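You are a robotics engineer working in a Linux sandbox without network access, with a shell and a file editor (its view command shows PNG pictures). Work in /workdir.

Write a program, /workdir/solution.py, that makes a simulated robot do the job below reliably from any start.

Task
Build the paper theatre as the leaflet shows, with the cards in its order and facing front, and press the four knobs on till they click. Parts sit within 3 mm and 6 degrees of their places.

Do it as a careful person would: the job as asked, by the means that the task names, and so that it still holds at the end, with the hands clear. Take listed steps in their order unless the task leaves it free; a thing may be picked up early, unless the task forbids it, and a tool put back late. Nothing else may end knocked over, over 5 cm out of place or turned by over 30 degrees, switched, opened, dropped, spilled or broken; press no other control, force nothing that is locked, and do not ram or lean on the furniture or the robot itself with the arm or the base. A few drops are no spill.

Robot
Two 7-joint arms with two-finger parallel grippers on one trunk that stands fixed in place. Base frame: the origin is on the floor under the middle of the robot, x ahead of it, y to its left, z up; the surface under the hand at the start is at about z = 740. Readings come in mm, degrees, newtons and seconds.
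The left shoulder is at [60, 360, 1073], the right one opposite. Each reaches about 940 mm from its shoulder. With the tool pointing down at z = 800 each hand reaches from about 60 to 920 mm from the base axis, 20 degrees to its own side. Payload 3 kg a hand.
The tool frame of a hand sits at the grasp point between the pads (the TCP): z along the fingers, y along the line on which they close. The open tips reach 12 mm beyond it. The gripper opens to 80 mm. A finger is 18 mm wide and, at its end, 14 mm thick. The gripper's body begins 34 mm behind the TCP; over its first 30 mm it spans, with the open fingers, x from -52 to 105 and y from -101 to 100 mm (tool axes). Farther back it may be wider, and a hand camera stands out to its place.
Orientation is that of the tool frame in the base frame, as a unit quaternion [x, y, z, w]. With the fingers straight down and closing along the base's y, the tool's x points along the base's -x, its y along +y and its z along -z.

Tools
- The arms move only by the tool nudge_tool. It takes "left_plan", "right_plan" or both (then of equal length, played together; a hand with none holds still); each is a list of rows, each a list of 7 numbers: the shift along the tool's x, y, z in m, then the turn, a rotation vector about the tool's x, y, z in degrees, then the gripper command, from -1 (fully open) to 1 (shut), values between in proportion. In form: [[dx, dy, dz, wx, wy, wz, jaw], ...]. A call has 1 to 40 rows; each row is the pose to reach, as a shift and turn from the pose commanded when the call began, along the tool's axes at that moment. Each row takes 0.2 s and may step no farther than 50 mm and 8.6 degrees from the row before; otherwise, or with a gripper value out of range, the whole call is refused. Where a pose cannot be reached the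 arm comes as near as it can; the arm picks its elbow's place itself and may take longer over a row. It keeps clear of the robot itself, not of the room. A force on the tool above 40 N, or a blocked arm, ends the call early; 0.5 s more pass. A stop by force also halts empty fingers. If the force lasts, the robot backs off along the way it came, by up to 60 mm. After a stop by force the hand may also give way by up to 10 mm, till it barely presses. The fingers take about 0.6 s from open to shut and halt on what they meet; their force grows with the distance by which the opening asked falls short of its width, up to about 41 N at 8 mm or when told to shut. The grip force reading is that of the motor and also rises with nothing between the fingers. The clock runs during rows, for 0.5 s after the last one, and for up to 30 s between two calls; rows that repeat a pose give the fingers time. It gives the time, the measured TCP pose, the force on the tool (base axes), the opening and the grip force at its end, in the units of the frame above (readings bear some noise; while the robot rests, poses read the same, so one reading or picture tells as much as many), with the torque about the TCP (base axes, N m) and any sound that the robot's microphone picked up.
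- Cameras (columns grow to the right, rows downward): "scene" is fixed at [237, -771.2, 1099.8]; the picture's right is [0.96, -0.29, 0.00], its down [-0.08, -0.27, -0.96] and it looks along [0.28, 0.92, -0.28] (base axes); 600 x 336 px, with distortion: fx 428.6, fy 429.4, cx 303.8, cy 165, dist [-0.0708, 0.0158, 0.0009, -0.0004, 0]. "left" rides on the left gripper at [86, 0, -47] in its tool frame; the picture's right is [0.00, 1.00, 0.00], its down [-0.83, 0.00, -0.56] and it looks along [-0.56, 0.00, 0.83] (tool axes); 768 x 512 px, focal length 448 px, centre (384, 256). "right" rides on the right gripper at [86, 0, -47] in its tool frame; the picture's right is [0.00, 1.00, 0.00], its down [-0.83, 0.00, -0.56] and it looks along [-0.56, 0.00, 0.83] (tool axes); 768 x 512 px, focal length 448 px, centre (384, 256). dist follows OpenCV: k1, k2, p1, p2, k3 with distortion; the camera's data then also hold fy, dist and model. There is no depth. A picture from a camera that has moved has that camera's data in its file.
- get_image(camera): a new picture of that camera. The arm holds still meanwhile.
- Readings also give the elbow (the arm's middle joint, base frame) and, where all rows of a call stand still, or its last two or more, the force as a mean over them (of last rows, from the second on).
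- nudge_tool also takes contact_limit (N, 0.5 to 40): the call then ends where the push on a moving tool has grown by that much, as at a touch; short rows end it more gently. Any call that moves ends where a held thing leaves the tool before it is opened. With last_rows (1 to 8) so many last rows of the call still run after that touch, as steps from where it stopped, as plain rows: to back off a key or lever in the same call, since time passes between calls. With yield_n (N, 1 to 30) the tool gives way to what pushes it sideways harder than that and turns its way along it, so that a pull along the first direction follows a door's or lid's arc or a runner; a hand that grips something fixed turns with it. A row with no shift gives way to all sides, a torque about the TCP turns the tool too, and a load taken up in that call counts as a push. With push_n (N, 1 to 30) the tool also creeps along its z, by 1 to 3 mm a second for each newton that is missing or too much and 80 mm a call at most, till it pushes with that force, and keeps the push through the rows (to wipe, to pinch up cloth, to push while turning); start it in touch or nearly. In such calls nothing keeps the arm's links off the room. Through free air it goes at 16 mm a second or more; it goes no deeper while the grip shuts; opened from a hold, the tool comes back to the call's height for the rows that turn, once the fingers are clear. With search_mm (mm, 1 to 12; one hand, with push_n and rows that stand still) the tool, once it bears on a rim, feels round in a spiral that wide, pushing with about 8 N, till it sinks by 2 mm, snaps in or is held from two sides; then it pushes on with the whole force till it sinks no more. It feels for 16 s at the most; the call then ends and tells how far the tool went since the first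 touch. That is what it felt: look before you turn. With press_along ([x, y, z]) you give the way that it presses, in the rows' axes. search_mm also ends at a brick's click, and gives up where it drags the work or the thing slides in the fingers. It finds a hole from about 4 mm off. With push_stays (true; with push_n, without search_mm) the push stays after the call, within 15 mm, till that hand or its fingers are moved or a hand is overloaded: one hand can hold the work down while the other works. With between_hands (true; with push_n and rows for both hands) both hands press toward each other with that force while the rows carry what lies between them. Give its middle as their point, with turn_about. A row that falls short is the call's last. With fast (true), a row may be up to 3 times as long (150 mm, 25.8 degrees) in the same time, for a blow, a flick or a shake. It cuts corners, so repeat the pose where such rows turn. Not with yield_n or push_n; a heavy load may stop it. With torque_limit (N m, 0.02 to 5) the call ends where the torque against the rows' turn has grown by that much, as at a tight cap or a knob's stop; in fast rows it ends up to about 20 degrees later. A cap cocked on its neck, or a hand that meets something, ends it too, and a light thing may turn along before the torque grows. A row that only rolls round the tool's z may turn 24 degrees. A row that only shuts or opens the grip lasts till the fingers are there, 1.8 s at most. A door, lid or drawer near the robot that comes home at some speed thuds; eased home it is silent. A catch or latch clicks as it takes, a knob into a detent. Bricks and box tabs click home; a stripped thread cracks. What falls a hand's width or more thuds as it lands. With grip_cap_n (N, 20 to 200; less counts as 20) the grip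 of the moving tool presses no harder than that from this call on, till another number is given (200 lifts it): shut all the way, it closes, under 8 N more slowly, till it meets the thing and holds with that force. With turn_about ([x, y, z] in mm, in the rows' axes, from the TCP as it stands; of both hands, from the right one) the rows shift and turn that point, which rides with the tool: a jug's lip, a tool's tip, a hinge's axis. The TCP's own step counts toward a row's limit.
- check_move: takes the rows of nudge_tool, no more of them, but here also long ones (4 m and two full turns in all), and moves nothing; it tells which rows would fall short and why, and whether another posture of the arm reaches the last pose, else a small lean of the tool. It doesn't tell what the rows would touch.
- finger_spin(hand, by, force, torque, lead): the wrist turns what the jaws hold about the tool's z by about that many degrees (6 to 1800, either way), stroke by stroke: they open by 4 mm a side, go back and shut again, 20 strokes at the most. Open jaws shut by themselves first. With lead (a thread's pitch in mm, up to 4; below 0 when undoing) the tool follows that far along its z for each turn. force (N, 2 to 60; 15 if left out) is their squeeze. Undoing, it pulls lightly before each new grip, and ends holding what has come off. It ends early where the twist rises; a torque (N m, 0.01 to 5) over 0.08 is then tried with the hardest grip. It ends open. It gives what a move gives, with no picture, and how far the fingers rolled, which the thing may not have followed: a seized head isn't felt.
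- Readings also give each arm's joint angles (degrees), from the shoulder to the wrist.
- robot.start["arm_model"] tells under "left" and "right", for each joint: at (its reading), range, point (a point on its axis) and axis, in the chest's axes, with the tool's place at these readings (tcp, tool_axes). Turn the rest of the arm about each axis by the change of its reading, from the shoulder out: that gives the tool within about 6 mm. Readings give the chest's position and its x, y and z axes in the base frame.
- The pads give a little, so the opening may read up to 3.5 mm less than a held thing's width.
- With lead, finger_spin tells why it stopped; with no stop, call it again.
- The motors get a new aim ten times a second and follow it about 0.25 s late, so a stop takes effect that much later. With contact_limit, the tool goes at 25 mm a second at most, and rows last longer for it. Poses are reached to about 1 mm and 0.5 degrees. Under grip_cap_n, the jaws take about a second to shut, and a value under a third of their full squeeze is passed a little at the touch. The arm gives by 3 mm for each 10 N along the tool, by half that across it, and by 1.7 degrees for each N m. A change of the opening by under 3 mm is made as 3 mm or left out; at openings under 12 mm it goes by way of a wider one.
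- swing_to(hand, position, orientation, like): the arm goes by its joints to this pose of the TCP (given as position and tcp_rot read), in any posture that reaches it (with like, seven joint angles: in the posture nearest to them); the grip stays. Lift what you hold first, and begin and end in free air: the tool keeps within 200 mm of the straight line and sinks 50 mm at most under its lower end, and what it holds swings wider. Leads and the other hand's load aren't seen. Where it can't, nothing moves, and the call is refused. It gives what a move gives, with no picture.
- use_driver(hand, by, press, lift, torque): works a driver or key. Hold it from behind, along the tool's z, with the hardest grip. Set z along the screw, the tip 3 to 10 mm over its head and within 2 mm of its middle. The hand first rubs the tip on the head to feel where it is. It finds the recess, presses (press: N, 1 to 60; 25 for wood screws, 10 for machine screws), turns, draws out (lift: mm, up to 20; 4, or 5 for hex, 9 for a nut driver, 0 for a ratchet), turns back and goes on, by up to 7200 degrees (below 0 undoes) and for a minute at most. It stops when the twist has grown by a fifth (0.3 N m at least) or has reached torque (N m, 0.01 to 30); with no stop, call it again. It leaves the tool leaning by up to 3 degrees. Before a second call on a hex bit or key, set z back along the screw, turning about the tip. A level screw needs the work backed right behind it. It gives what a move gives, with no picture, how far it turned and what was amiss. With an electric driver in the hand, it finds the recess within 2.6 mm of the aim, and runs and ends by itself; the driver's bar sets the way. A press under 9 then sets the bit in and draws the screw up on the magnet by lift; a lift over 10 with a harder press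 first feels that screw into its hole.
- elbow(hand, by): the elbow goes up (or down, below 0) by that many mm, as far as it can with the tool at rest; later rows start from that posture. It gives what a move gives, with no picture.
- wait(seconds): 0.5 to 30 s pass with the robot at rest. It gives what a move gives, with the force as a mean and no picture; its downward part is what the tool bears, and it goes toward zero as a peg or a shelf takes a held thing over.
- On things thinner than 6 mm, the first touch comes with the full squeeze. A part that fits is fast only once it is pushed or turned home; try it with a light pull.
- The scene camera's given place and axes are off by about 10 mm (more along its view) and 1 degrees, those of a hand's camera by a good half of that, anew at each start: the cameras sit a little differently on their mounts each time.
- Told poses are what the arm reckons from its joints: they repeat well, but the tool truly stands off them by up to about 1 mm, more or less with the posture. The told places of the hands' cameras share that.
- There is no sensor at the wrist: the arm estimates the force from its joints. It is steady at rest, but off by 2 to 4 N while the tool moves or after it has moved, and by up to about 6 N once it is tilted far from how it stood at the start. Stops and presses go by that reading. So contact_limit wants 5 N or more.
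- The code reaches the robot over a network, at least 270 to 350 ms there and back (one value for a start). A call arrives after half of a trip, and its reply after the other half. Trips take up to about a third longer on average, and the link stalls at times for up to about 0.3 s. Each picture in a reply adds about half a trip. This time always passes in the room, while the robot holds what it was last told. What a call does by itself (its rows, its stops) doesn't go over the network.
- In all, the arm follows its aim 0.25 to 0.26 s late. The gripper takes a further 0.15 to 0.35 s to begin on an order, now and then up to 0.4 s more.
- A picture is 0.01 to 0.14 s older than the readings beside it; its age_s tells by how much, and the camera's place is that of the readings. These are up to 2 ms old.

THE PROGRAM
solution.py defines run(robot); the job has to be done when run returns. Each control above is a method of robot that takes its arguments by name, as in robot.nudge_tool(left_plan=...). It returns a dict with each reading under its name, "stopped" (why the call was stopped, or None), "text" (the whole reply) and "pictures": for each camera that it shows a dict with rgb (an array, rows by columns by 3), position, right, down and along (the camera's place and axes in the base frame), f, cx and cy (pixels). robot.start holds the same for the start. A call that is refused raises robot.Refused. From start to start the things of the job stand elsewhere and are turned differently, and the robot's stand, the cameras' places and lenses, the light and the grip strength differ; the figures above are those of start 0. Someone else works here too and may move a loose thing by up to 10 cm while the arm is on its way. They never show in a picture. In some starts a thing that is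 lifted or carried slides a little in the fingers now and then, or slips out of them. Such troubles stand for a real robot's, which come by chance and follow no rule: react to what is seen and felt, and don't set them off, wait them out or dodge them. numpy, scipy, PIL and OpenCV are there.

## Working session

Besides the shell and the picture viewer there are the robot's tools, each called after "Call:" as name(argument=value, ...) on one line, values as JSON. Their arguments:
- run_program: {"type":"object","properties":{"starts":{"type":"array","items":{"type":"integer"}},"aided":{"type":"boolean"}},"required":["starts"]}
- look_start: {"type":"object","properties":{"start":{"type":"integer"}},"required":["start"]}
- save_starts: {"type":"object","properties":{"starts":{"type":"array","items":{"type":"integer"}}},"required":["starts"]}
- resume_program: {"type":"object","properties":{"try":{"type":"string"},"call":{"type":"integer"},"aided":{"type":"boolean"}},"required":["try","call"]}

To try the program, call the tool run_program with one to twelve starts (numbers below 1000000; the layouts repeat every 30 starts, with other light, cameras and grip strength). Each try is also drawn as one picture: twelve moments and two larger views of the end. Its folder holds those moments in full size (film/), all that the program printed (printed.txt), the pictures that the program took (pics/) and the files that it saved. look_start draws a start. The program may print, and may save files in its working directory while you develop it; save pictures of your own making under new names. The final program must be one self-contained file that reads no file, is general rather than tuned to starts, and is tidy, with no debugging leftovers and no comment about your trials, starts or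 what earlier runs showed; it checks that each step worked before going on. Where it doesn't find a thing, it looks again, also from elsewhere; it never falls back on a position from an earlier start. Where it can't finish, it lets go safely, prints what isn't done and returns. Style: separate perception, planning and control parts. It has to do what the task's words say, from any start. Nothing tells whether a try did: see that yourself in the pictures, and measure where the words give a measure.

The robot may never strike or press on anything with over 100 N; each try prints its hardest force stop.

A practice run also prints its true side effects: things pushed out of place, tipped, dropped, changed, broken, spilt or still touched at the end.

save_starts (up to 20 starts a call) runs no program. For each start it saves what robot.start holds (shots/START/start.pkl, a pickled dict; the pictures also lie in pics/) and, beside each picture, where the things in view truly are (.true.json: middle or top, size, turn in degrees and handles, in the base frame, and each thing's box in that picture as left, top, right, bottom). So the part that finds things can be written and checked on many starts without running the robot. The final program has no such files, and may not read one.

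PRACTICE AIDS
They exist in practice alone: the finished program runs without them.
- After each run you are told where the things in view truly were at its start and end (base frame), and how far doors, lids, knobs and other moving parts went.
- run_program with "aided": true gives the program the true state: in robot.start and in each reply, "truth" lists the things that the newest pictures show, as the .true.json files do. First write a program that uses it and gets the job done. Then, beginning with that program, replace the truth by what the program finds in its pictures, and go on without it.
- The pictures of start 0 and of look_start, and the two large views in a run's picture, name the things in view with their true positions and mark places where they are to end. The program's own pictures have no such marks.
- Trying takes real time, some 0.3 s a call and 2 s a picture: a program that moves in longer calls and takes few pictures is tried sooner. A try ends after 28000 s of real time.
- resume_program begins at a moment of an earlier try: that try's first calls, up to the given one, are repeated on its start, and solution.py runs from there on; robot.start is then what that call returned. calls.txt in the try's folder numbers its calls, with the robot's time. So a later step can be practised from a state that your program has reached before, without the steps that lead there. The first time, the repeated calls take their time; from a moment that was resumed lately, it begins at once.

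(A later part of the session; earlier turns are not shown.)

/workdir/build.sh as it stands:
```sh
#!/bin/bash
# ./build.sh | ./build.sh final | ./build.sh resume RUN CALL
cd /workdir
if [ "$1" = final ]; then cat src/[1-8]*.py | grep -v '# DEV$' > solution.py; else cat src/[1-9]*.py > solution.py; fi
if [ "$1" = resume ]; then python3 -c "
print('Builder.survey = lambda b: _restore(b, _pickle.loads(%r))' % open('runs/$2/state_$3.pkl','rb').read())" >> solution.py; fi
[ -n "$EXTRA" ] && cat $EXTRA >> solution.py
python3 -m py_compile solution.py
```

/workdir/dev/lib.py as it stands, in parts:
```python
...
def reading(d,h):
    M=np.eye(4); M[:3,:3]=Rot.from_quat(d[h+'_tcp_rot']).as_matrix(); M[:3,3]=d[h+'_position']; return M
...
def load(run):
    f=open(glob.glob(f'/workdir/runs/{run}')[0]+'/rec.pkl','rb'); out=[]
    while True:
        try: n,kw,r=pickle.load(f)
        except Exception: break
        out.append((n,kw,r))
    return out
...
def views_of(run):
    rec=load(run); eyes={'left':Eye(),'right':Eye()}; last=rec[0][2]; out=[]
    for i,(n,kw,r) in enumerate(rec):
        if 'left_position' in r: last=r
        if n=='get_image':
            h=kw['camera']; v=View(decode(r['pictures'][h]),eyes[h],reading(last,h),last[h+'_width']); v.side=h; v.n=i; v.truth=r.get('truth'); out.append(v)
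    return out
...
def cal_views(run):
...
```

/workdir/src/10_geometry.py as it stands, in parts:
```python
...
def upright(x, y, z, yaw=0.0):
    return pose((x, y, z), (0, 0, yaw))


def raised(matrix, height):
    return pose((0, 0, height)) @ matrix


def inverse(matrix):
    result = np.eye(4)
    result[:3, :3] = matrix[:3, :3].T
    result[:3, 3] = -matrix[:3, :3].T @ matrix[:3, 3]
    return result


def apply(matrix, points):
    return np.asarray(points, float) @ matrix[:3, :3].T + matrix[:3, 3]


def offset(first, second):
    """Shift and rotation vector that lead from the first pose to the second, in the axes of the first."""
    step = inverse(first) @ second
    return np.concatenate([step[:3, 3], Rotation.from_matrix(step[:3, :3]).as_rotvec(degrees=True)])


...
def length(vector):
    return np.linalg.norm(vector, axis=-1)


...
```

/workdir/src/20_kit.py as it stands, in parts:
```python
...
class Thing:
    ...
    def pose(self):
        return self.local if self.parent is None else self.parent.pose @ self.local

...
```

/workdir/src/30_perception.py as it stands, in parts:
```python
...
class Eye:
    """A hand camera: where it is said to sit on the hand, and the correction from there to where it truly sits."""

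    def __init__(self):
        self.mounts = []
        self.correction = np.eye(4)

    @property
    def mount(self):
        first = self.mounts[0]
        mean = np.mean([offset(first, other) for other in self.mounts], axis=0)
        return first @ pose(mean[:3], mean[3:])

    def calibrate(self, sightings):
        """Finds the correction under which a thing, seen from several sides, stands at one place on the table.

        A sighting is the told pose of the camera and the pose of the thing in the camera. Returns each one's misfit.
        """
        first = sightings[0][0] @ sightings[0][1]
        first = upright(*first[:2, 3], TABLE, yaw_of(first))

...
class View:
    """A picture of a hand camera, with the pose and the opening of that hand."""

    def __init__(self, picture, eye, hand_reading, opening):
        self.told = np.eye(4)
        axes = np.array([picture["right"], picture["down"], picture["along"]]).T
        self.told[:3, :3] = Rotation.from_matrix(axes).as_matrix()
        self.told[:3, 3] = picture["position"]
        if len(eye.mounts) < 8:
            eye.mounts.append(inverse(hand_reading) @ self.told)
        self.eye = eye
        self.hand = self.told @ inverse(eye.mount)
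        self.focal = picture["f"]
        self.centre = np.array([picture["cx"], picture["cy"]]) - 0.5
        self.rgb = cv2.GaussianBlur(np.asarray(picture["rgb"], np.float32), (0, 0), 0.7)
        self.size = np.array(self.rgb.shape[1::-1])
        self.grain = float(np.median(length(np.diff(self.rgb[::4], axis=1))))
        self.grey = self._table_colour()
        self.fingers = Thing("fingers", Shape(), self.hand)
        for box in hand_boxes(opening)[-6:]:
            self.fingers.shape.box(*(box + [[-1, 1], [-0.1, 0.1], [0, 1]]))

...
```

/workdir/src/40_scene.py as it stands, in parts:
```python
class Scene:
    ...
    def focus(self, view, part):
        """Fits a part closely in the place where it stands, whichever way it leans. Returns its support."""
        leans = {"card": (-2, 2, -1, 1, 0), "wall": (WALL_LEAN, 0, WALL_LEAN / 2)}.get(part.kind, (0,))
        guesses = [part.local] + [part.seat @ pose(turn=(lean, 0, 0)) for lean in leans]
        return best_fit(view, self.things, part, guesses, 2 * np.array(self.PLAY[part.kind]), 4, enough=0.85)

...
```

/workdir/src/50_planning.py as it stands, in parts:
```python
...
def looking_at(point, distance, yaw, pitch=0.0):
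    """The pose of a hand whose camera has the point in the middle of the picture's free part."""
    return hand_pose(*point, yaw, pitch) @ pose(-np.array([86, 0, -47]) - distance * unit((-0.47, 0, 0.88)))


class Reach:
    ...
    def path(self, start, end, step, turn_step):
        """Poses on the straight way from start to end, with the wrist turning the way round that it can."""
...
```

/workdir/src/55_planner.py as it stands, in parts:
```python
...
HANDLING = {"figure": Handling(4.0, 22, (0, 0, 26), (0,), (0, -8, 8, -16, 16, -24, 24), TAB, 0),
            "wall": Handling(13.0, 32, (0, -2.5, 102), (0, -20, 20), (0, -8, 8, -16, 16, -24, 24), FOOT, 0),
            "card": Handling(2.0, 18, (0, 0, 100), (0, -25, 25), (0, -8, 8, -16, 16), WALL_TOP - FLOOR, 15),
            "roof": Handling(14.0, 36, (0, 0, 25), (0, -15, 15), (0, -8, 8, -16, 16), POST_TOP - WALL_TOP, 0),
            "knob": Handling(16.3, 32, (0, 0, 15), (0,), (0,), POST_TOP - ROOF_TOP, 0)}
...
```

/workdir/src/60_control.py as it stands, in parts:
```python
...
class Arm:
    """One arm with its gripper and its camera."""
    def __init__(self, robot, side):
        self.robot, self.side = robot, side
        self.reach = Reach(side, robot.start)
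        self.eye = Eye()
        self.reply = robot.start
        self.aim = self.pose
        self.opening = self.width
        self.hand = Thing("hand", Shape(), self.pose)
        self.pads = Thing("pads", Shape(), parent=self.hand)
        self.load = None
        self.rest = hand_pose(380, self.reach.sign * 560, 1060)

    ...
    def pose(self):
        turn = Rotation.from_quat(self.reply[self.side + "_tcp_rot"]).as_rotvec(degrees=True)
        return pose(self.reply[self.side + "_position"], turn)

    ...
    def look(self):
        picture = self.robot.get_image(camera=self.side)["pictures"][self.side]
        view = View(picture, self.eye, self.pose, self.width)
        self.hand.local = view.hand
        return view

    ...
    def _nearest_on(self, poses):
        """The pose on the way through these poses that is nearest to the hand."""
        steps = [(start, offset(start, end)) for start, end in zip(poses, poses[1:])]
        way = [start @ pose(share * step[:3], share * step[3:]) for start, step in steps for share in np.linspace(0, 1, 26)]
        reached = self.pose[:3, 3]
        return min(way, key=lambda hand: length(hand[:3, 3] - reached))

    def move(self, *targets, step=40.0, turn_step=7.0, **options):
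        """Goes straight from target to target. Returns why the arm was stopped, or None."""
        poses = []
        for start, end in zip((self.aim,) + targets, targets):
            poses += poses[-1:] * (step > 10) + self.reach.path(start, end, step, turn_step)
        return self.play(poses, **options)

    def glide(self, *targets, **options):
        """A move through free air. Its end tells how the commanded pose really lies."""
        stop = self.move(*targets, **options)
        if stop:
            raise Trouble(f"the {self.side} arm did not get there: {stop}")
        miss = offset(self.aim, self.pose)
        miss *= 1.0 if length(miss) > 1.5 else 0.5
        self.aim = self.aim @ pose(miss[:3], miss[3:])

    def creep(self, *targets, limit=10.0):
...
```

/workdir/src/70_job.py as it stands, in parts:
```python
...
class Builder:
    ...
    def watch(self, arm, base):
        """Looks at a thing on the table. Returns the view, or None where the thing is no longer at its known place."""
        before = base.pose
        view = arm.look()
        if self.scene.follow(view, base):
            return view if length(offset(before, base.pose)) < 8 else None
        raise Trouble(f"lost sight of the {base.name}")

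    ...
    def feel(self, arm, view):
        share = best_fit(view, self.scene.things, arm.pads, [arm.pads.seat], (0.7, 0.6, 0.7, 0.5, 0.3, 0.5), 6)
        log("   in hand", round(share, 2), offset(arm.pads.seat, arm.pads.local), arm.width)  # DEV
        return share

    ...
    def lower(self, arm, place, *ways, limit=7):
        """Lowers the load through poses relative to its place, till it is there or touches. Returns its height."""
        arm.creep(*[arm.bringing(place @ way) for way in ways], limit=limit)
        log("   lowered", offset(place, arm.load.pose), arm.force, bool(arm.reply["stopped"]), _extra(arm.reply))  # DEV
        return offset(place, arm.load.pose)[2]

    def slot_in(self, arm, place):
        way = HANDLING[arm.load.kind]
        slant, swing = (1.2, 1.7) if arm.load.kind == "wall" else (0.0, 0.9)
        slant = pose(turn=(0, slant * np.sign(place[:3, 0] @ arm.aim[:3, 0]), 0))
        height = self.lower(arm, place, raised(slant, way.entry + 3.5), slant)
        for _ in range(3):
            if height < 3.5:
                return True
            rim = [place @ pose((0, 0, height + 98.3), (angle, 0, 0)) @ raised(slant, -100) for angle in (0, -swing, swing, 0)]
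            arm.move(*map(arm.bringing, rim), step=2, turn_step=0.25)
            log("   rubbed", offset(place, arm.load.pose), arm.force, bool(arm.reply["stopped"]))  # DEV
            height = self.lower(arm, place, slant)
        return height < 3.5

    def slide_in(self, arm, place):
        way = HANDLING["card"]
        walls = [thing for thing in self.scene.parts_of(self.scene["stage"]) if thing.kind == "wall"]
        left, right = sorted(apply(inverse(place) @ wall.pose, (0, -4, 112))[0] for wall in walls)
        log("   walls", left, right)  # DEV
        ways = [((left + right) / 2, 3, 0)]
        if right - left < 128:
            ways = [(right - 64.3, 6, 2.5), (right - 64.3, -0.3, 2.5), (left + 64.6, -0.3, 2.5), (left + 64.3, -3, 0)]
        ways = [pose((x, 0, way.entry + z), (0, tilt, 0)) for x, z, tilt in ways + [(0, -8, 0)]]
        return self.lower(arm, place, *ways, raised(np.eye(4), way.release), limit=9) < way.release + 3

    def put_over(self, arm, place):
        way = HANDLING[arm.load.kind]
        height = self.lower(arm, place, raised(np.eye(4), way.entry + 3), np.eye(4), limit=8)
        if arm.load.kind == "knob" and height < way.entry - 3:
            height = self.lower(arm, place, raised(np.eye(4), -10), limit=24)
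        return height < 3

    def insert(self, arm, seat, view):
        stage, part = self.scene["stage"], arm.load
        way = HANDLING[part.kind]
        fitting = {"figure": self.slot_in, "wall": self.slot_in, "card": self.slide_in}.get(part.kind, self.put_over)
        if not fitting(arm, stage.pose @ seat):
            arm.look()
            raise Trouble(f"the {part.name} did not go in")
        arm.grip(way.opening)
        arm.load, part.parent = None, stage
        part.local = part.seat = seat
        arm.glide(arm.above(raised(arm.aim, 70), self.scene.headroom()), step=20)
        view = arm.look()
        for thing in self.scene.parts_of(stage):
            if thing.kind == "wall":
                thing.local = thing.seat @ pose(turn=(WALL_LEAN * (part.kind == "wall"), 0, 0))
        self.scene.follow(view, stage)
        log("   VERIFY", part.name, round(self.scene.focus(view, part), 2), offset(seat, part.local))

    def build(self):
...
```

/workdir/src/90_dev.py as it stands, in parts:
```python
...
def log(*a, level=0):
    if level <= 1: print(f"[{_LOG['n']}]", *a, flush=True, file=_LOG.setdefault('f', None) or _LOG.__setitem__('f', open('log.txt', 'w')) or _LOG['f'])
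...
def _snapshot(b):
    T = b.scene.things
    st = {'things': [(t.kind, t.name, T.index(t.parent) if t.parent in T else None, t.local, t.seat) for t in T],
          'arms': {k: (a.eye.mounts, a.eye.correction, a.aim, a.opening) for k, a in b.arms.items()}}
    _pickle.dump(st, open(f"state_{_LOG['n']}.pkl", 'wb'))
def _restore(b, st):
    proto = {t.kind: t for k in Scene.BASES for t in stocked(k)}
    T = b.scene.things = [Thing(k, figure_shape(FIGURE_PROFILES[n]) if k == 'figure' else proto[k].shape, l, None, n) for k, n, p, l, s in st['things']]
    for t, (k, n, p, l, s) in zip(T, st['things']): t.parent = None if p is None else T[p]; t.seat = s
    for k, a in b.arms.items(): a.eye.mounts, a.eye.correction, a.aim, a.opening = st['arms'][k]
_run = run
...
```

View /tmp/m.png

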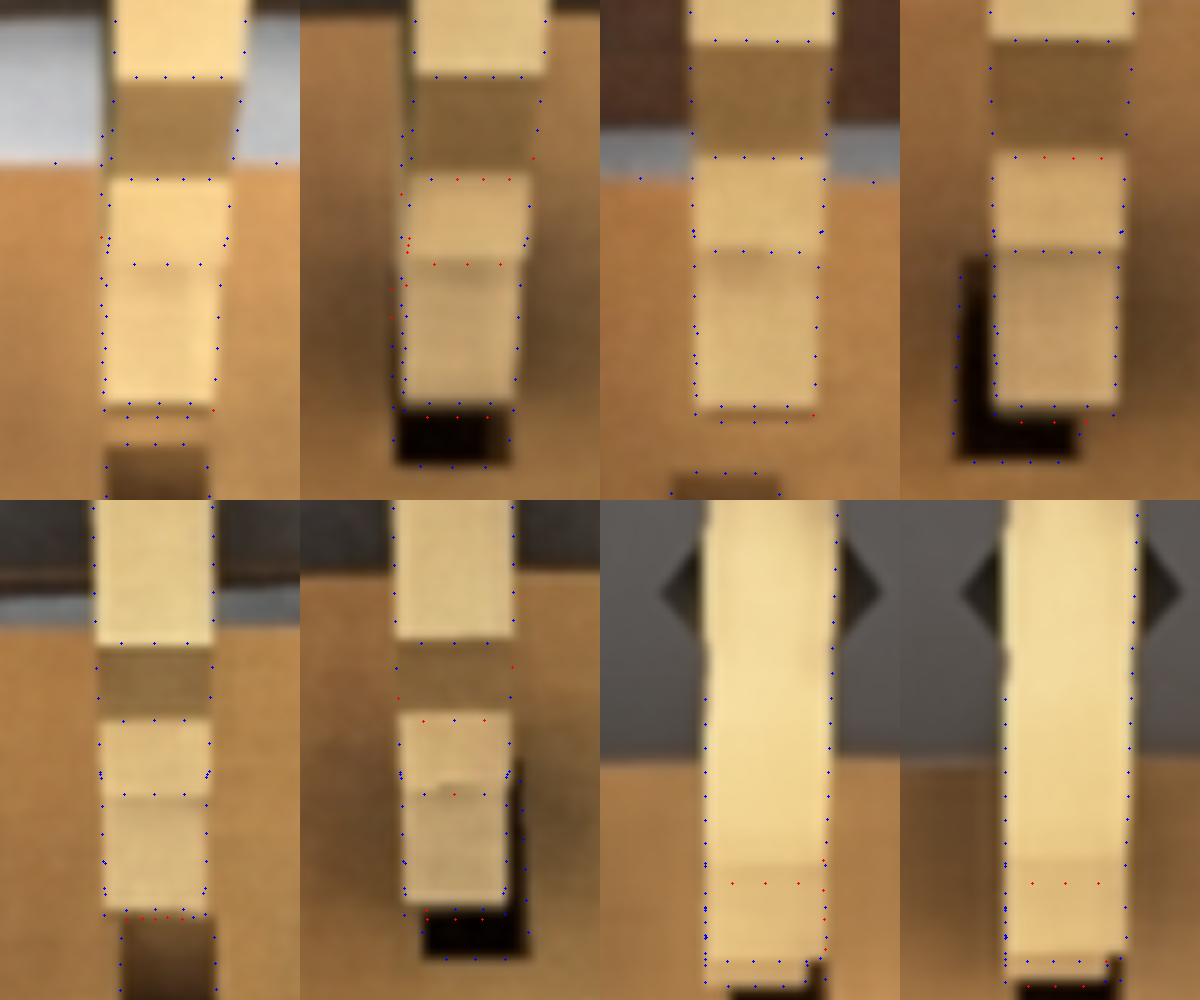

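```bash
cd /workdir && python3 - <<'E'
import sys; sys.path.insert(0,'dev')
from lib import *
for s in (9,14,12):
    rec=load(f'011_start{s}'); V=cal_views(f'011_start{s}')
    for n,v in V.items():
        if v.side!='right': continue
        m=n
        while 'left_position' not in rec[m][2]: m-=1
        print(s,n,offset(reading(rec[m][2],'right'),v.hand),rec[n][2]['pictures']['right'].get('age_s'), list(rec[n][2].keys()) if n==53 else '')
rec=load('011_start9'); print(rec[52][2]['text'][:1500]); print(rec[53][2]['text'][:800])
E
cat dev/t18.py
```

```text
9 18 [ 0.  0.  0. -0.  0. -0.] 0.043 
9 20 [-0.03  0.35 -0.26  0.02 -0.05  0.02] 0.053 
9 22 [-0.02 -0.28 -0.34 -0.08 -0.   -0.04] 0.03 
9 24 [ 0.5  -0.11 -0.51 -0.15 -0.03  0.03] 0.024 
9 26 [-0.6   0.37 -0.1  -0.05  0.02  0.01] 0.022 
9 28 [-1.41 -0.26 -1.32 -0.05 -0.08  0.08] 0.054 
9 30 [-0.84 -0.71 -0.56 -0.05 -0.16  0.03] 0.041 
9 32 [ 0.08  0.48 -0.   -0.02 -0.01 -0.13] 0.037 
9 34 [ 1.22 -0.92  0.29  0.1   0.13 -0.15] 0.049 
9 36 [-0.69  0.19  0.65 -0.08  0.05  0.07] 0.029 
9 38 [-0.67 -0.14  0.08  0.01 -0.06  0.08] 0.036 
9 43 [-0.43  0.03  0.37 -0.05  0.01  0.04] 0.051 
9 45 [-0.72  0.07  0.12 -0.05  0.    0.01] 0.041 
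9 53 [-0.51  0.19  0.12 -0.13  0.03 -0.02] 0.033 ['stopped', 'text', 'taken', 'truth', 'pictures']
14 18 [ 0.  0.  0. -0.  0. -0.] 0.045 
14 20 [ 0.13  0.13  0.08  0.08 -0.06  0.01] 0.026 
14 22 [-0.13  0.   -0.17  0.06  0.08 -0.09] 0.034 
14 24 [-0.07  0.13 -0.12 -0.12 -0.   -0.06] 0.027 
14 26 [-0.27 -0.78  0.32  0.04 -0.    0.15] 0.035 
14 28 [ 0.22 -1.31  0.07  0.17  0.01  0.07] 0.027 
14 30 [ 0.75 -1.42  0.19  0.2  -0.    0.13] 0.047 
14 32 [-0.33  0.4   0.28 -0.08  0.03  0.13] 0.053 
14 34 [ 0.26  0.79  0.33  0.08  0.19 -0.2 ] 0.037 
14 36 [-0.33 -0.5   0.93  0.01  0.05 -0.09] 0.041 
14 38 [ 0.06 -1.01  0.54  0.02 -0.08 -0.08] 0.053 
14 43 [-0.2  -1.03 -0.17  0.06 -0.17 -0.09] 0.037 
14 45 [ 0.07 -0.95  0.06 -0.01 -0.06 -0.02] 0.042 
14 53 [ 0.14 -1.11  0.16  0.06 -0.01  0.  ] 0.038 ['stopped', 'text', 'taken', 'truth', 'pictures']
12 18 [-0.  0.  0.  0.  0. -0.] 0.019 
12 20 [ 0.25  0.23 -0.13  0.11  0.   -0.  ] 0.017 
12 22 [-0.03 -0.28  0.22 -0.06  0.04 -0.07] 0.018 
12 24 [ 0.26  0.06 -0.3  -0.07  0.   -0.01] 0.025 
12 26 [-0.59  0.4  -0.33  0.12  0.01  0.06] 0.036 
12 28 [-0.89 -0.08 -0.04  0.07  0.01  0.05] 0.023 
12 30 [-1.53 -1.02 -0.45 -0.1  -0.01 -0.03] 0.033 
12 38 [-0.41 -0.48  0.21  0.15 -0.01  0.13] 0.046 
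12 40 [-0.54 -0.03 -0.1   0.04  0.02 -0.03] 0.021 
12 45 [ 0.37  1.08 -0.19  0.07  0.03 -0.01] 0.028 
12 47 [ 0.57  0.61 -0.03  0.02  0.02  0.01] 0.043 
12 53 [ 0.15  0.51 -0.2   0.07  0.04  0.  ] 0.046 ['stopped', 'text', 'taken', 'truth', 'pictures']
12 55 [-0.03  0.07 -0.82 -0.    0.03  0.13] 0.031 
12 57 [-0.73 -0.08 -0.62  0.08  0.08 -0.08] 0.019 
12 62 [ 0.46  0.62 -0.23 -0.02 -0.04 -0.04] 0.022 
12 64 [ 0.33  0.21 -0.42 -0.   -0.04  0.07] 0.047 
12 70 [ 0.27  0.24 -0.03 -0.01  0.03 -0.07] 0.034 
12 72 [-1.2  -0.35 -0.37  0.1   0.04 -0.12] 0.026 
12 74 [-0.41 -0.21 -0.61  0.05 -0.04 -0.04] 0.044 
12 79 [ 0.1   1.16 -0.23 -0.15 -0.04 -0.14] 0.036 
12 81 [-0.26  0.72 -0.56  0.05 -0.01 -0.01] 0.047 
12 89 [-0.15  0.45 -0.42 -0.02  0.02 -0.01] 0.038 
time_s: 110.7
left_position: [379.2, 559.5, 1059.0]
left_tcp_rot: [0.001, 1.0, -0.001, 0.001]
left_contact_force: [-1.3, 0.5, -1.6]
left_ft_torque: [-0.2, -0.12, -0.07]
left_width: 79.9
left_grip_force: 0.1
left_joint angles: [-35.4, -29.7, 3.1, 150.0, 2.0, 59.7, -33.8]
left_elbow: [-7.1, 307.0, 1388.3]
right_position: [554.4, 58.5, 784.6]
right_tcp_rot: [0.71, -0.69, -0.097, -0.098]
right_contact_force: [-0.3, 0.7, 1.2]
right_ft_torque: [-0.19, 0.12, 0.09]
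right_width: 4.0
right_grip_force: 28.1
right_joint angles: [19.5, 41.6, 19.6, 110.8, 1.0, 20.7, -59.1]
right_elbow: [303.0, -245.0, 1258.1]
right joints allow a turn about the tool's z of: [210.0, -190.0]
chest position: [0.0, 0.1, 1072.9]
chest axes: [[1.0, 0.0, 0.0], [0.0, 1.0, 0.0], [0.0, 0.0, 1.0]]
stopped in row 2 (right hand): the force on the tool changed by as much as was asked; the commanded pose now lies on the row's line, as far along as the tool got
taken
from lib import *
rec=load(sys.argv[1]); lo,hi=int(sys.argv[2]),int(sys.argv[3])
cmd={h:reading(rec[0][2],h) for h in('left','right')}; last=rec[0][2]
for i,(n,kw,r) in enumerate(rec):
    if n!='nudge_tool': continue
    h='left' if 'left_plan' in kw else 'right'; row=np.array(kw[h+'_plan'][-1]); prev=cmd[h]
    cmd[h]=cmd[h]@pose(row[:3]*1000,row[3:6]); P=reading(r,h); e=offset(cmd[h],P); R=cmd[h][:3,:3]
    if lo<=i<=hi: print(i,h[0],len(kw[h+'_plan']),'mv',(cmd[h][:3,3]-prev[:3,3]).round(1),'err',(R@e[:3]).round(1),(R@e[3:]).round(2),'dq',np.subtract(r[h+'_joint angles'],last[h+'_joint angles']).round(1),'STOP' if r['stopped'] else '')
    if r['stopped'] or 'push_n' in kw: cmd[h]=P
    last=r
```

```bash
cd /workdir && python3 - <<'E'
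import sys; sys.path.insert(0,'dev')
from lib import *
for run in ('011_start9','011_start14','011_start12','011_start16'):
  rec=load(run); V=cal_views(run)
  for side in ('left','right'):
    D=[]
    for n,v in V.items():
        if v.side!=side: continue
        m=n
        while 'left_position' not in rec[m][2]: m-=1
        D.append((reading(rec[m][2],side),v.told))
    M0=inverse(D[0][0])@D[0][1]
    def res(x):
        out=[]
        for R,T in D:
            H=R.copy(); H[:3,3]+=x[:3]; H[:3,:3]=pose(turn=x[3:6])[:3,:3]@H[:3,:3]
            out.append(offset(H,T@inverse(M0@pose(x[6:9],x[9:]))))
        return np.array(out)
    x=least_squares(lambda x:np.append((res(x)*(1,1,1,2,2,2)).ravel(),x*0.05),np.zeros(12)).x
    print(run,side,len(D),x[:6],'rms',res(x).std(0),'before',res(0*x).std(0), (M0@pose(x[6:9],x[9:]))[:3,3])
E
python3 dev/t18.py 011_start12 36 90
```

```text
011_start9 left 7 [-1.21  1.15  0.43 -0.08  0.03 -0.  ] rms [0.13 0.15 0.25 0.06 0.05 0.09] before [0.52 1.24 0.37 0.07 0.06 0.1 ] [ 85.79  -0.02 -47.5 ]
011_start9 right 14 [-0.85  0.73 -0.72 -0.01  0.08  0.1 ] rms [0.19 0.23 0.44 0.06 0.05 0.07] before [0.71 0.41 0.51 0.08 0.07 0.07] [ 85.96   0.19 -47.46]
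011_start14 left 7 [ 1.16  1.07  0.51  0.09 -0.02  0.03] rms [0.17 0.21 0.36 0.06 0.08 0.08] before [1.13 0.54 0.49 0.09 0.09 0.07] [ 85.81   0.02 -47.28]
011_start14 right 14 [ 0.75  0.89 -0.33  0.12 -0.03  0.16] rms [0.14 0.15 0.28 0.06 0.07 0.1 ] before [0.3  0.82 0.32 0.1  0.08 0.1 ] [ 85.88   0.28 -47.32]
011_start12 left 9 [-0.85  1.26 -0.27 -0.07 -0.04 -0.29] rms [0.3  0.22 0.23 0.07 0.05 0.09] before [0.61 1.17 0.18 0.11 0.04 0.09] [ 85.84  -0.4  -48.1 ]
011_start12 right 22 [-0.75  0.65 -0.92  0.02 -0.02 -0.13] rms [0.29 0.26 0.24 0.07 0.03 0.07] before [0.6  0.49 0.3  0.08 0.03 0.07] [ 85.74  -0.07 -47.64]
011_start16 left 9 [-1.24  0.49  0.11 -0.05 -0.04 -0.29] rms [0.24 0.18 0.26 0.09 0.07 0.08] before [0.83 0.81 0.26 0.11 0.07 0.08] [ 85.76  -0.57 -47.69]
011_start16 right 12 [-0.91  0.04 -0.55 -0.03 -0.01 -0.17] rms [0.2  0.25 0.19 0.06 0.07 0.07] before [0.51 0.51 0.24 0.07 0.08 0.07] [ 85.63  -0.25 -47.49]
36 l 19 mv [-37.  501.3  95.6] err [ 0.7  0.6 -0.5] [-0.14  0.24  0.03] dq [-50.4 -24.  -21.6   7.6  -5.2  17.2  51.7] 
37 r 19 mv [  40.5  531.5 -148.3] err [-0.6 -0.1 -0.2] [ 0.03 -0.12  0.12] dq [ 54.4  34.3  17.6  -9.2  25.5 -25.6 -68.4] 
39 r 6 mv [  0.8  -1.9 -91.3] err [-0.1  0.3 -0.4] [-0.09 -0.1  -0.17] dq [ -0.3  14.1   0.9  -0.7   1.7 -12.8  -4.9] 
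41 r 10 mv [  0.1  -0.2 -49. ] err [-0.1  0.5 -0.3] [-0.25  0.14  0.1 ] dq [-0.5  8.4  0.5 -2.   0.2 -6.3 -2.2] 
42 r 1 mv [0. 0. 0.] err [-0.1  0.5 -0.2] [-0.22 -0.01 -0.02] dq [0. 0. 0. 0. 0. 0. 0.] 
43 r 5 mv [ 0. -0. 20.] err [-0.3  0.6 -0.3] [-0.2  -0.02  0.08] dq [-0.1 -3.4  0.1  1.  -0.4  2.5  1.2] 
44 r 19 mv [157.7 142.1 132.4] err [ 0.3 -0.3 -0.1] [0.07 0.18 0.23] dq [ 16.9   6.  -15.3 -34.6 -22.2  13.3  86.4] 
46 r 14 mv [   1.     1.9 -131.8] err [0.4 0.3 0.1] [-0.15  0.04  0.17] dq [  0.1  14.9   0.1  -2.9  -1.  -12.1  -0.3] 
48 r 5 mv [ -0.3  -0.4 -17.1] err [ 0.7 -0.1  8. ] [-0.28  0.09  0.13] dq [-0.1  1.1  0.1 -0.3 -0.1 -0.8  0. ] STOP
49 r 17 mv [-0.  -0.  -1.7] err [-0.7 -0.2  0.4] [ 0.42 -0.05  0.08] dq [-0.5  0.1  0.5  0.2  0.1 -0.6 -0.5] 
50 r 2 mv [-0.  -0.  -6.4] err [-0.8  0.   0.7] [ 0.42 -0.05  0.08] dq [ 0.   0.8  0.  -0.3 -0.1 -0.5  0. ] 
51 r 1 mv [0. 0. 0.] err [-1.  -0.1 -0.8] [ 0.5  -0.1  -0.33] dq [ 0.3  0.1 -0.2  0.   0.1 -0.1  0.5] 
52 r 8 mv [  0.1   0.4 136.7] err [-0.9 -0.7 -0.2] [ 0.5  -0.1  -0.33] dq [ -0.7 -15.7   0.6   3.4  -0.4  12.3   1.5] 
54 r 11 mv [-214.5  -48.7   -0.7] err [-1.   0.  -1.3] [ 0.56 -0.07  0.12] dq [ -1.9 -20.5  13.7  27.9  -8.4   9.1 -44.4] 
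56 r 6 mv [ -0.1  -0.5 -96.1] err [-0.6  0.7 -1.6] [ 0.22 -0.13 -0.21] dq [  5.2  12.8  -6.2  -0.5  -6.5 -11.8   5.5] 
58 r 9 mv [  0.5  -1.2 -41.7] err [-1.   1.  -0.5] [ 0.15 -0.    0.04] dq [ 1.5  5.9 -2.3 -1.  -2.9 -5.4  2. ] 
59 r 1 mv [0. 0. 0.] err [-1.   0.8 -0.4] [ 0.15 -0.    0.04] dq [0. 0. 0. 0. 0. 0. 0.] 
60 r 5 mv [ 0.   0.1 20. ] err [-0.6  0.4 -0.9] [ 0.15 -0.    0.04] dq [-1.1 -2.9  1.3  0.8  1.1  2.2 -0.8] 
61 r 19 mv [184.6   5.5 132.3] err [-1.3 -0.3 -0.6] [ 0.34 -0.03  0.16] dq [ -4.7   0.7  -6.2 -28.1   9.9  26.5  42.2] 
63 r 14 mv [   1.6    0.6 -131.9] err [-0.3  0.3 -0.6] [0.36 0.07 0.14] dq [  1.9  13.9  -2.3  -1.1  -0.3 -12.9   0.1] 
65 r 5 mv [ -0.5  -0.7 -17.9] err [-0.7  0.2  7.6] [0.25 0.09 0.26] dq [-0.1  1.   0.  -0.1 -0.2 -0.9  0.1] STOP
66 r 17 mv [-0.  -0.  -1.7] err [0.1 0.  0.2] [ 0.11 -0.2  -0.36] dq [ 0.1  0.2 -0.1  0.1 -0.1 -0.4  0.3] 
67 r 2 mv [-0.  -0.  -6.5] err [0.1 0.1 1.3] [ 0.05 -0.1  -0.36] dq [ 0.1  0.6  0.  -0.3  0.  -0.4  0. ] 
68 r 1 mv [0. 0. 0.] err [-0.1  0.   0.4] [ 0.05 -0.1  -0.36] dq [ 0.   0.2  0.   0.   0.  -0.1  0. ] 
69 r 8 mv [  0.2   0.2 134.7] err [-0.5  0.1  0.5] [ 0.11 -0.2  -0.36] dq [ -1.2 -14.5   1.5   1.5   0.8  12.9  -0.5] 
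71 r 11 mv [-157.8  -52.8    2.4] err [-0.5  1.2  0. ] [ 0.19 -0.14 -0.49] dq [  3.1 -18.8   7.6  27.8 -19.8  -0.4 -37.1] 
73 r 6 mv [  0.2  -1.8 -92. ] err [-0.4  1.4 -0.4] [ 0.13 -0.24 -0.59] dq [ 1.  12.  -2.6 -0.5 -8.2 -9.8  7.6] 
75 r 10 mv [ -0.2  -0.4 -46.4] err [-0.3  0.7  0.3] [ 0.07 -0.03 -0.34] dq [ 3.1  6.4 -3.9 -1.5 -3.  -4.8  3.2] 
76 r 1 mv [0. 0. 0.] err [-0.4  0.8  0.4] [ 0.07 -0.03 -0.34] dq [0.  0.  0.1 0.  0.  0.  0. ] 
77 r 5 mv [ 0.1  0.  20. ] err [-0.2  1.  -0. ] [ 0.07 -0.03 -0.34] dq [-0.8 -2.8  1.   0.8  1.6  1.9 -1.6] 
78 r 19 mv [128.8  10.7 130.4] err [-0.1  0.1  0.4] [-0.08 -0.47 -0.24] dq [ -5.8   1.8  -2.7 -29.2  25.3  32.6  29.9] 
80 r 14 mv [   0.     0.5 -131.3] err [-0.1  0.3  0.6] [-0.08 -0.04 -0.34] dq [  1.2  13.   -1.8   0.   -0.2 -12.8   0.5] 
82 r 5 mv [  0.2   0.1 -17.1] err [-0.4  0.3 10.2] [-0.16  0.07 -0.38] dq [ 0.   0.8  0.  -0.2 -0.1 -0.6  0.1] STOP
83 r 17 mv [-0.  -0.  -1.6] err [0.1 0.1 1.6] [ 0.05 -0.1   0.01] dq [-0.1  0.   0.1  0.1  0.  -0.2  0. ] 
84 r 2 mv [-0. -0. -8.] err [0.1 0.1 9.4] [0. 0. 0.] dq [ 0.   0.1  0.  -0.1 -0.1  0.1  0. ] STOP
85 r 17 mv [-0.  -0.  -0.3] err [-0.3 -0.1  0.3] [ 0.05 -0.1   0.01] dq [ 0.  -0.1  0.1  0.2  0.  -0.2  0. ] 
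86 r 2 mv [-0.  -0.  -7.7] err [-0.2 -0.2  7.9] [ 0.05 -0.1   0.01] dq [-0.1  0.   0.   0.   0.   0.   0.1] STOP
87 r 17 mv [-0.  -0.  -0.1] err [0.4 0.  0.1] [ 0.05 -0.1   0.01] dq [ 0.   0.   0.   0.   0.  -0.1  0. ] 
88 r 2 mv [-0.  -0.  -7.6] err [0.5 0.  7.6] [ 0.05 -0.1   0.01] dq [ 0.   0.   0.  -0.1 -0.1  0.   0. ] STOP
```

```bash
cd /workdir && python3 - <<'E'
import sys; sys.path.insert(0,'dev')
from lib import *
A=[]
for s in range(30):
    d=pickle.load(open(f'shots/{s}/start.pkl','rb'))
    for h in ('left','right'):
        p=d['pictures'][h]; T=np.eye(4); T[:3,:3]=np.array([p['right'],p['down'],p['along']]).T; T[:3,3]=p['position']
        M=inverse(reading(d,h))@T
        A.append([*M[:3,3],np.degrees(np.arctan2(-M[0,2],M[2,2])),np.degrees(M[1,2]),np.degrees(M[1,1]),p['f']])
A=np.array(A); print(A.mean(0),A.std(0),A.min(0),A.max(0))
E
cat src/10_geometry.py
```

```text
[ 85.9    0.05 -47.24  34.22  -0.01   0.01 447.6 ] [0.86 0.91 0.48 0.05 0.06 0.06 0.  ] [ 84.2   -1.7  -48.    34.08  -0.15  -0.14 447.6 ] [ 87.5    1.6  -46.43  34.31   0.13   0.12 447.6 ]
"""Builds the paper theatre with two arms and their hand cameras.

The file has five parts: the kit (shapes and places), perception, planning, control and the job itself.
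Lengths are in mm, angles in degrees, and a pose is a 4 x 4 matrix.
"""
import collections
import functools
import itertools

import cv2
import numpy as np
from scipy.optimize import least_squares, linear_sum_assignment
from scipy.spatial import ConvexHull
from scipy.spatial.transform import Rotation

# ======================================================================================================================
# Poses
# ======================================================================================================================


def pose(shift=(0, 0, 0), turn=(0, 0, 0)):
    """The pose with this origin and this rotation vector."""
    matrix = np.eye(4)
    matrix[:3, :3] = cv2.Rodrigues(np.radians(np.asarray(turn, float)))[0]
    matrix[:3, 3] = shift
    return matrix


def upright(x, y, z, yaw=0.0):
    return pose((x, y, z), (0, 0, yaw))


def raised(matrix, height):
    return pose((0, 0, height)) @ matrix


def inverse(matrix):
    result = np.eye(4)
    result[:3, :3] = matrix[:3, :3].T
    result[:3, 3] = -matrix[:3, :3].T @ matrix[:3, 3]
    return result


def apply(matrix, points):
    return np.asarray(points, float) @ matrix[:3, :3].T + matrix[:3, 3]


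def offset(first, second):
    """Shift and rotation vector that lead from the first pose to the second, in the axes of the first."""
    step = inverse(first) @ second
    return np.concatenate([step[:3, 3], Rotation.from_matrix(step[:3, :3]).as_rotvec(degrees=True)])


def yaw_of(matrix):
    return float(np.degrees(np.arctan2(matrix[1, 0], matrix[0, 0])))


def levelled(matrix, height):
    return upright(*matrix[:2, 3], height, yaw_of(matrix))


def wrap(angle):
    return (angle + 180) % 360 - 180


def length(vector):
    return np.linalg.norm(vector, axis=-1)


def unit(vector):
    vector = np.asarray(vector, float)
    return vector / np.maximum(length(vector), 1e-12)[..., None]
```

```bash
cd /workdir && python3 - <<'E'
import re
p='src/30_perception.py'; s=open(p).read()
s=s.replace('''    """A hand camera: where it is said to sit on the hand, and the correction from there to where it truly sits."""

    def __init__(self):
        self.mounts = []
        self.correction = np.eye(4)

    @property
    def mount(self):
        first = self.mounts[0]
        mean = np.mean([offset(first, other) for other in self.mounts], axis=0)
        return first @ pose(mean[:3], mean[3:])
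''','''    """A hand camera: where it is said to sit on the hand, and the correction from there to where it truly sits."""

    MOUNT = pose((86, 0, -47.2), (0, -34.2, 0)) @ upright(0, 0, 0, 90)

    def __init__(self):
        self.correction = np.eye(4)
''')
s=s.replace("def __init__(self, picture, eye, hand_reading, opening):","def __init__(self, picture, eye, opening):")
s=s.replace('''        if len(eye.mounts) < 8:
            eye.mounts.append(inverse(hand_reading) @ self.told)
''','')
s=s.replace("inverse(eye.mount)","inverse(Eye.MOUNT)")
open(p,'w').write(s)
p='dev/lib.py'; s=open(p).read()
s=s.replace("eyes[h],reading(last,h),last","eyes[h],last"); open(p,'w').write(s)
p='src/50_planning.py'; s=open(p).read()
s=s.replace("pose(-np.array([86, 0, -47]) - distance","pose(-Eye.MOUNT[:3, 3] - distance"); open(p,'w').write(s)
E
cat > dev/t18.py <<'E'
from lib import *
# commanded chain against the camera's told pose, at each picture
rec=load(sys.argv[1]); lo,hi=int(sys.argv[2]),int(sys.argv[3]); V=cal_views(sys.argv[1])
cmd={}; last=rec[0][2]
for i,(n,kw,r) in enumerate(rec):
    if n=='get_image':
        h=kw['camera']; P=V[i].hand; cmd.setdefault(h,P); e=offset(cmd[h],P); R=P[:3,:3]
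        if lo<=i<=hi: print(i,h[0],P[:3,3].round(),'err',(R@e[:3]).round(1),(R@e[3:]).round(2),'bias',P[:3,3]-last[h+'_position'])
    if n!='nudge_tool': continue
    h='left' if 'left_plan' in kw else 'right'; row=np.array(kw[h+'_plan'][-1]); last=r
    if h in cmd: cmd[h]=cmd[h]@pose(row[:3]*1000,row[3:6])
    if r['stopped'] or 'push_n' in kw: cmd.pop(h,0)
E
python3 dev/t18.py 011_start12 0 90; python3 dev/t18.py 011_start14 17 90
```

```text
3 l [ 559.   32. 1130.] err [0. 0. 0.] [0. 0. 0.] bias [-0.53  1.58  0.77]
5 l [ 670.  221. 1121.] err [ 0.5 -0.3  0.7] [-0.03 -0.    0.04] bias [-0.59  1.52  1.01]
7 l [ 499.  222. 1130.] err [ 0.3 -0.2  0.4] [-0.05 -0.21 -0.01] bias [-0.37  0.87  0.45]
9 l [507.  32. 996.] err [-0.5 -0.4  0.7] [-0.07 -0.22 -0.02] bias [-0.47  1.14  0.38]
11 l [ 565.  111. 1004.] err [-0.2 -0.1  0.2] [ 0.08 -0.11 -0.17] bias [-0.77  1.46  0.46]
13 l [ 628.   91. 1010.] err [-0.2 -0.5 -0. ] [ 0.12  0.2  -0.19] bias [-1.2   0.66  0.38]
15 l [ 603.   25. 1020.] err [-0.6 -0.3  0.3] [-0.1   0.05 -0.3 ] bias [-1.4   0.9   0.62]
18 r [ 560.  -29. 1129.] err [0. 0. 0.] [0. 0. 0.] bias [-0.07  0.49 -0.97]
20 r [ 670. -219. 1119.] err [0.6 0.4 0.1] [ 0.    0.04 -0.03] bias [-0.48  0.95 -0.58]
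22 r [ 500. -220. 1129.] err [ 1.  -0.3 -0. ] [-0.13 -0.12  0.01] bias [-0.42  0.29 -1.08]
24 r [490.  42. 995.] err [-0.6 -0.1 -0. ] [-0.01  0.16  0.32] bias [-0.24  0.68 -0.6 ]
26 r [ 548.  -37. 1003.] err [-0.1  0.1 -0.2] [ 0.1  -0.04  0.04] bias [-0.53  1.15 -0.36]
28 r [ 619.  -32. 1010.] err [ 0.4  0.7 -0.1] [-0.26 -0.22  0.34] bias [-0.86  0.87 -0.72]
30 r [ 607.   31. 1019.] err [-0.8  0.8  0. ] [-0.13 -0.12  0.11] bias [-1.34  1.36 -0.73]
33 l [ 462.  345. 1085.] err [-0.2 -0.7  1.1] [-0.1  -0.01 -0.2 ] bias [-0.79  1.29  0.47]
35 l [415.  60. 965.] err [-0.4 -0.1  0.3] [-0.02  0.03 -0.25] bias [-0.5   1.52  0.76]
38 r [419. -27. 911.] err [-0.6 -0.4 -0.4] [-0.02 -0.14  0.1 ] bias [-0.51  1.01 -0.62]
40 r [420. -29. 820.] err [-0.6 -0.5 -0.3] [-0.19 -0.09 -0.01] bias [-0.94  0.81 -0.29]
45 r [578. 112. 924.] err [-0.9  0.1 -0.6] [-0.09  0.19  0.37] bias [-1.14  1.04 -0.45]
47 r [579. 115. 792.] err [-0.6 -0.  -0.5] [-0.27  0.09  0.3 ] bias [-0.82  0.66 -0.67]
53 r [579. 114. 912.] err [0. 0. 0.] [0. 0. 0.] bias [-0.54  0.91 -0.38]
55 r [364.  65. 910.] err [ 0.1 -1.6  0.2] [0.09 0.04 0.35] bias [-0.71  0.19  0.12]
57 r [364.  66. 814.] err [ 0.1 -1.  -0.3] [-0.26 -0.11  0.23] bias [-0.93  0.88 -0.08]
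62 r [549.  69. 925.] err [-0.4 -0.  -0.1] [-0.06  0.08  0.55] bias [-0.88  0.6  -0.47]
64 r [552.  70. 793.] err [ 0.8 -0.6  0.1] [-0.05  0.17  0.43] bias [-0.46  0.49 -0.28]
70 r [550.  70. 910.] err [0. 0. 0.] [0. 0. 0.] bias [-0.45  0.56 -0.67]
72 r [392.  19. 912.] err [-0.1  0.8  0. ] [ 0.11 -0.04 -0.05] bias [-0.86  1.28 -0.78]
74 r [393.  16. 820.] err [-0.1  0.1  0.1] [ 0.11 -0.08 -0.25] bias [-0.63  0.62 -0.34]
79 r [521.  26. 924.] err [-0.1  0.3  0.2] [-0.06 -0.18  0.14] bias [-1.21  1.07 -0.57]
81 r [522.  27. 793.] err [0.1 0.4 0.6] [-0.2   0.08 -0.03] bias [-0.61  1.21 -0.34]
89 r [522.  26. 785.] err [0. 0. 0.] [0. 0. 0.] bias [-0.46  0.94 -0.44]
18 r [ 561.  -29. 1129.] err [0. 0. 0.] [0. 0. 0.] bias [ 0.91  0.81 -0.28]
20 r [ 671. -219. 1119.] err [-0.  -0.3 -0.5] [ 0.01 -0.1   0.  ] bias [ 0.62  1.08 -0.37]
22 r [ 500. -220. 1130.] err [-0.3 -0.8  0.6] [-0.16  0.15 -0.06] bias [ 1.    0.95 -0.22]
24 r [519.  60. 995.] err [-0.7 -0.5 -0.1] [0.05 0.5  0.03] bias [1.04 1.04 0.29]
26 r [ 571.  -19. 1004.] err [-0.8 -0.   0.2] [-0.06  0.34  0.02] bias [ 0.72  1.05 -0.28]
28 r [ 635.  -16. 1010.] err [-1.1 -0.  -0.4] [-0.18  0.18 -0.09] bias [ 0.57  0.9  -0.16]
30 r [ 620.   43. 1019.] err [-1.3 -0.4 -0.3] [-0.04  0.03  0.2 ] bias [ 0.58  0.97 -0.31]
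32 r [ 561.  207. 1085.] err [-0.8  0.2 -0.3] [0.01 0.26 0.08] bias [ 0.61  1.29 -0.37]
34 r [421.  67. 967.] err [-1.5 -0.4  1. ] [ 0.04 -0.06 -0.1 ] bias [ 0.88  0.96 -0.45]
36 r [450.   3. 913.] err [-1.8 -0.7  0.7] [-0.01  0.09  0.01] bias [ 0.44  1.38 -0.72]
38 r [451.   2. 822.] err [-1.8 -0.9  0.9] [-0.15  0.33  0.06] bias [ 0.86  0.78 -0.47]
43 r [561. 100. 924.] err [-1.7 -0.4  0.1] [0.12 0.39 0.1 ] bias [0.7  1.   0.31]
45 r [562. 101. 793.] err [-2.5 -0.8  0.4] [-0.02 -0.07  0.06] bias [0.62 0.8  0.02]
53 r [563. 100. 784.] err [0. 0. 0.] [0. 0. 0.] bias [ 0.78  0.76 -0.1 ]
```

```bash
cd /workdir
python3 - <<'E'
p='src/60_control.py'; s=open(p).read()
s=s.replace('''        self.reply = robot.start
        self.aim = self.pose
''','''        self.reply = robot.start
        self.bias = np.zeros(3)     # from the reading of the tool's place to where the camera's place puts it
        self.aim = self.pose
''')
s=s.replace('''pose(self.reply[self.side + "_position"], turn)''','''pose(self.reply[self.side + "_position"] + self.bias, turn)''')
s=s.replace('''        view = View(picture, self.eye, self.pose, self.width)
        self.hand.local = view.hand
''','''        view = View(picture, self.eye, self.width)
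        self.bias = self.bias + (view.hand[:3, 3] - self.pose[:3, 3]) / 2
        self.aim = between(self.aim, view.hand, 0.6)
        self.hand.local = view.hand
''')
s=s.replace('''        steps = [(start, offset(start, end)) for start, end in zip(poses, poses[1:])]
        way = [start @ pose(share * step[:3], share * step[3:]) for start, step in steps for share in np.linspace(0, 1, 26)]
''','''        way = [between(start, end, share) for start, end in zip(poses, poses[1:]) for share in np.linspace(0, 1, 26)]
''')
s=s.replace('''        miss = offset(self.aim, self.pose)
        miss *= 1.0 if length(miss) > 1.5 else 0.5
        self.aim = self.aim @ pose(miss[:3], miss[3:])
''','''        if length(offset(self.aim, self.pose)) > 2:
            self.aim = self.pose
''')
open(p,'w').write(s)
p='src/10_geometry.py'; s=open(p).read()
s=s.replace('''def yaw_of(matrix):''','''def between(first, second, share):
    step = share * offset(first, second)
    return first @ pose(step[:3], step[3:])


def yaw_of(matrix):''')
open(p,'w').write(s)
p='src/90_dev.py'; s=open(p).read()
s=s.replace("a.eye.mounts, a.eye.correction, a.aim, a.opening) for","a.bias, a.eye.correction, a.aim, a.opening) for")
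s=s.replace("a.eye.mounts, a.eye.correction, a.aim, a.opening = st['arms'][k]","a.bias, a.eye.correction, a.aim, a.opening = st['arms'][k]; a.bias = np.zeros(3) if isinstance(a.bias, list) else a.bias")
open(p,'w').write(s)

p='src/70_job.py'; s=open(p).read()
a=s.index("    def slot_in("); b=s.index("    def slide_in(")
s=s[:a]+'''    def ground(self, arm, view, rim):
        """The load touches a rim of known height. That settles its distance from the camera, which pictures tell poorly."""
        corners = apply(arm.load.pose, arm.load.shape.corners)
        lowest = corners[corners[:, 2] < corners[:, 2].min() + 0.5]
        ray = min(lowest - view.pose[:3, 3], key=length)
        shift = ray / ray[2] * np.clip(rim - lowest[:, 2].min(), -2.5, 2.5)
        arm.pads.local = inverse(view.hand) @ pose(shift) @ arm.pads.pose
        log("   grounded", shift)  # DEV

    def slot_in(self, arm, seat):
        stage, way = self.scene["stage"], HANDLING[arm.load.kind]
        slant, swing = (1.2, 1.2) if arm.load.kind == "wall" else (0.0, 0.9)
        slant = pose(turn=(0, slant * np.sign((stage.pose @ seat)[:3, 0] @ arm.aim[:3, 0]), 0))
        height = self.lower(arm, stage.pose @ seat, raised(slant, way.entry + 3.5), slant)
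        for x in (0, 0, 1.2, -1.2):
            if height < 3.5:
                return True
            view = self.watch(arm, stage)
            self.feel(arm, view)
            self.ground(arm, view, apply(stage.pose @ seat, (0, 0, way.entry))[2])
            place = stage.pose @ seat @ pose((x, 0, 0))
            log("   at", offset(place, arm.load.pose))  # DEV
            height = offset(place, arm.load.pose)[2]
            rim = [place @ raised(slant, height + 0.7)]
            rim += [place @ pose((0, 0, height + 98.3), (angle, 0, 0)) @ raised(slant, -100) for angle in (0, -swing, swing, 0)]
            arm.move(*map(arm.bringing, rim), step=1.5, turn_step=0.25)
            log("   rubbed", offset(place, arm.load.pose), arm.force, bool(arm.reply["stopped"]))  # DEV
            height = self.lower(arm, place, slant)
        return height < 3.5

'''+s[b:]
s=s.replace('''    def slide_in(self, arm, place):
        way = HANDLING["card"]''','''    def slide_in(self, arm, seat):
        way, place = HANDLING["card"], self.scene["stage"].pose @ seat''')
s=s.replace('''    def put_over(self, arm, place):
        way = HANDLING[arm.load.kind]''','''    def put_over(self, arm, seat):
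        way, place = HANDLING[arm.load.kind], self.scene["stage"].pose @ seat''')
s=s.replace("fitting(arm, stage.pose @ seat)","fitting(arm, seat)")
s=s.replace('''        log("   VERIFY", part.name, round(self.scene.focus(view, part), 2), offset(seat, part.local))
''','''        share = self.scene.focus(view, part)
        log("   VERIFY", part.name, round(share, 2), offset(seat, part.local))  # DEV
''')
open(p,'w').write(s)
E
./build.sh
```

```text
(no output)
```

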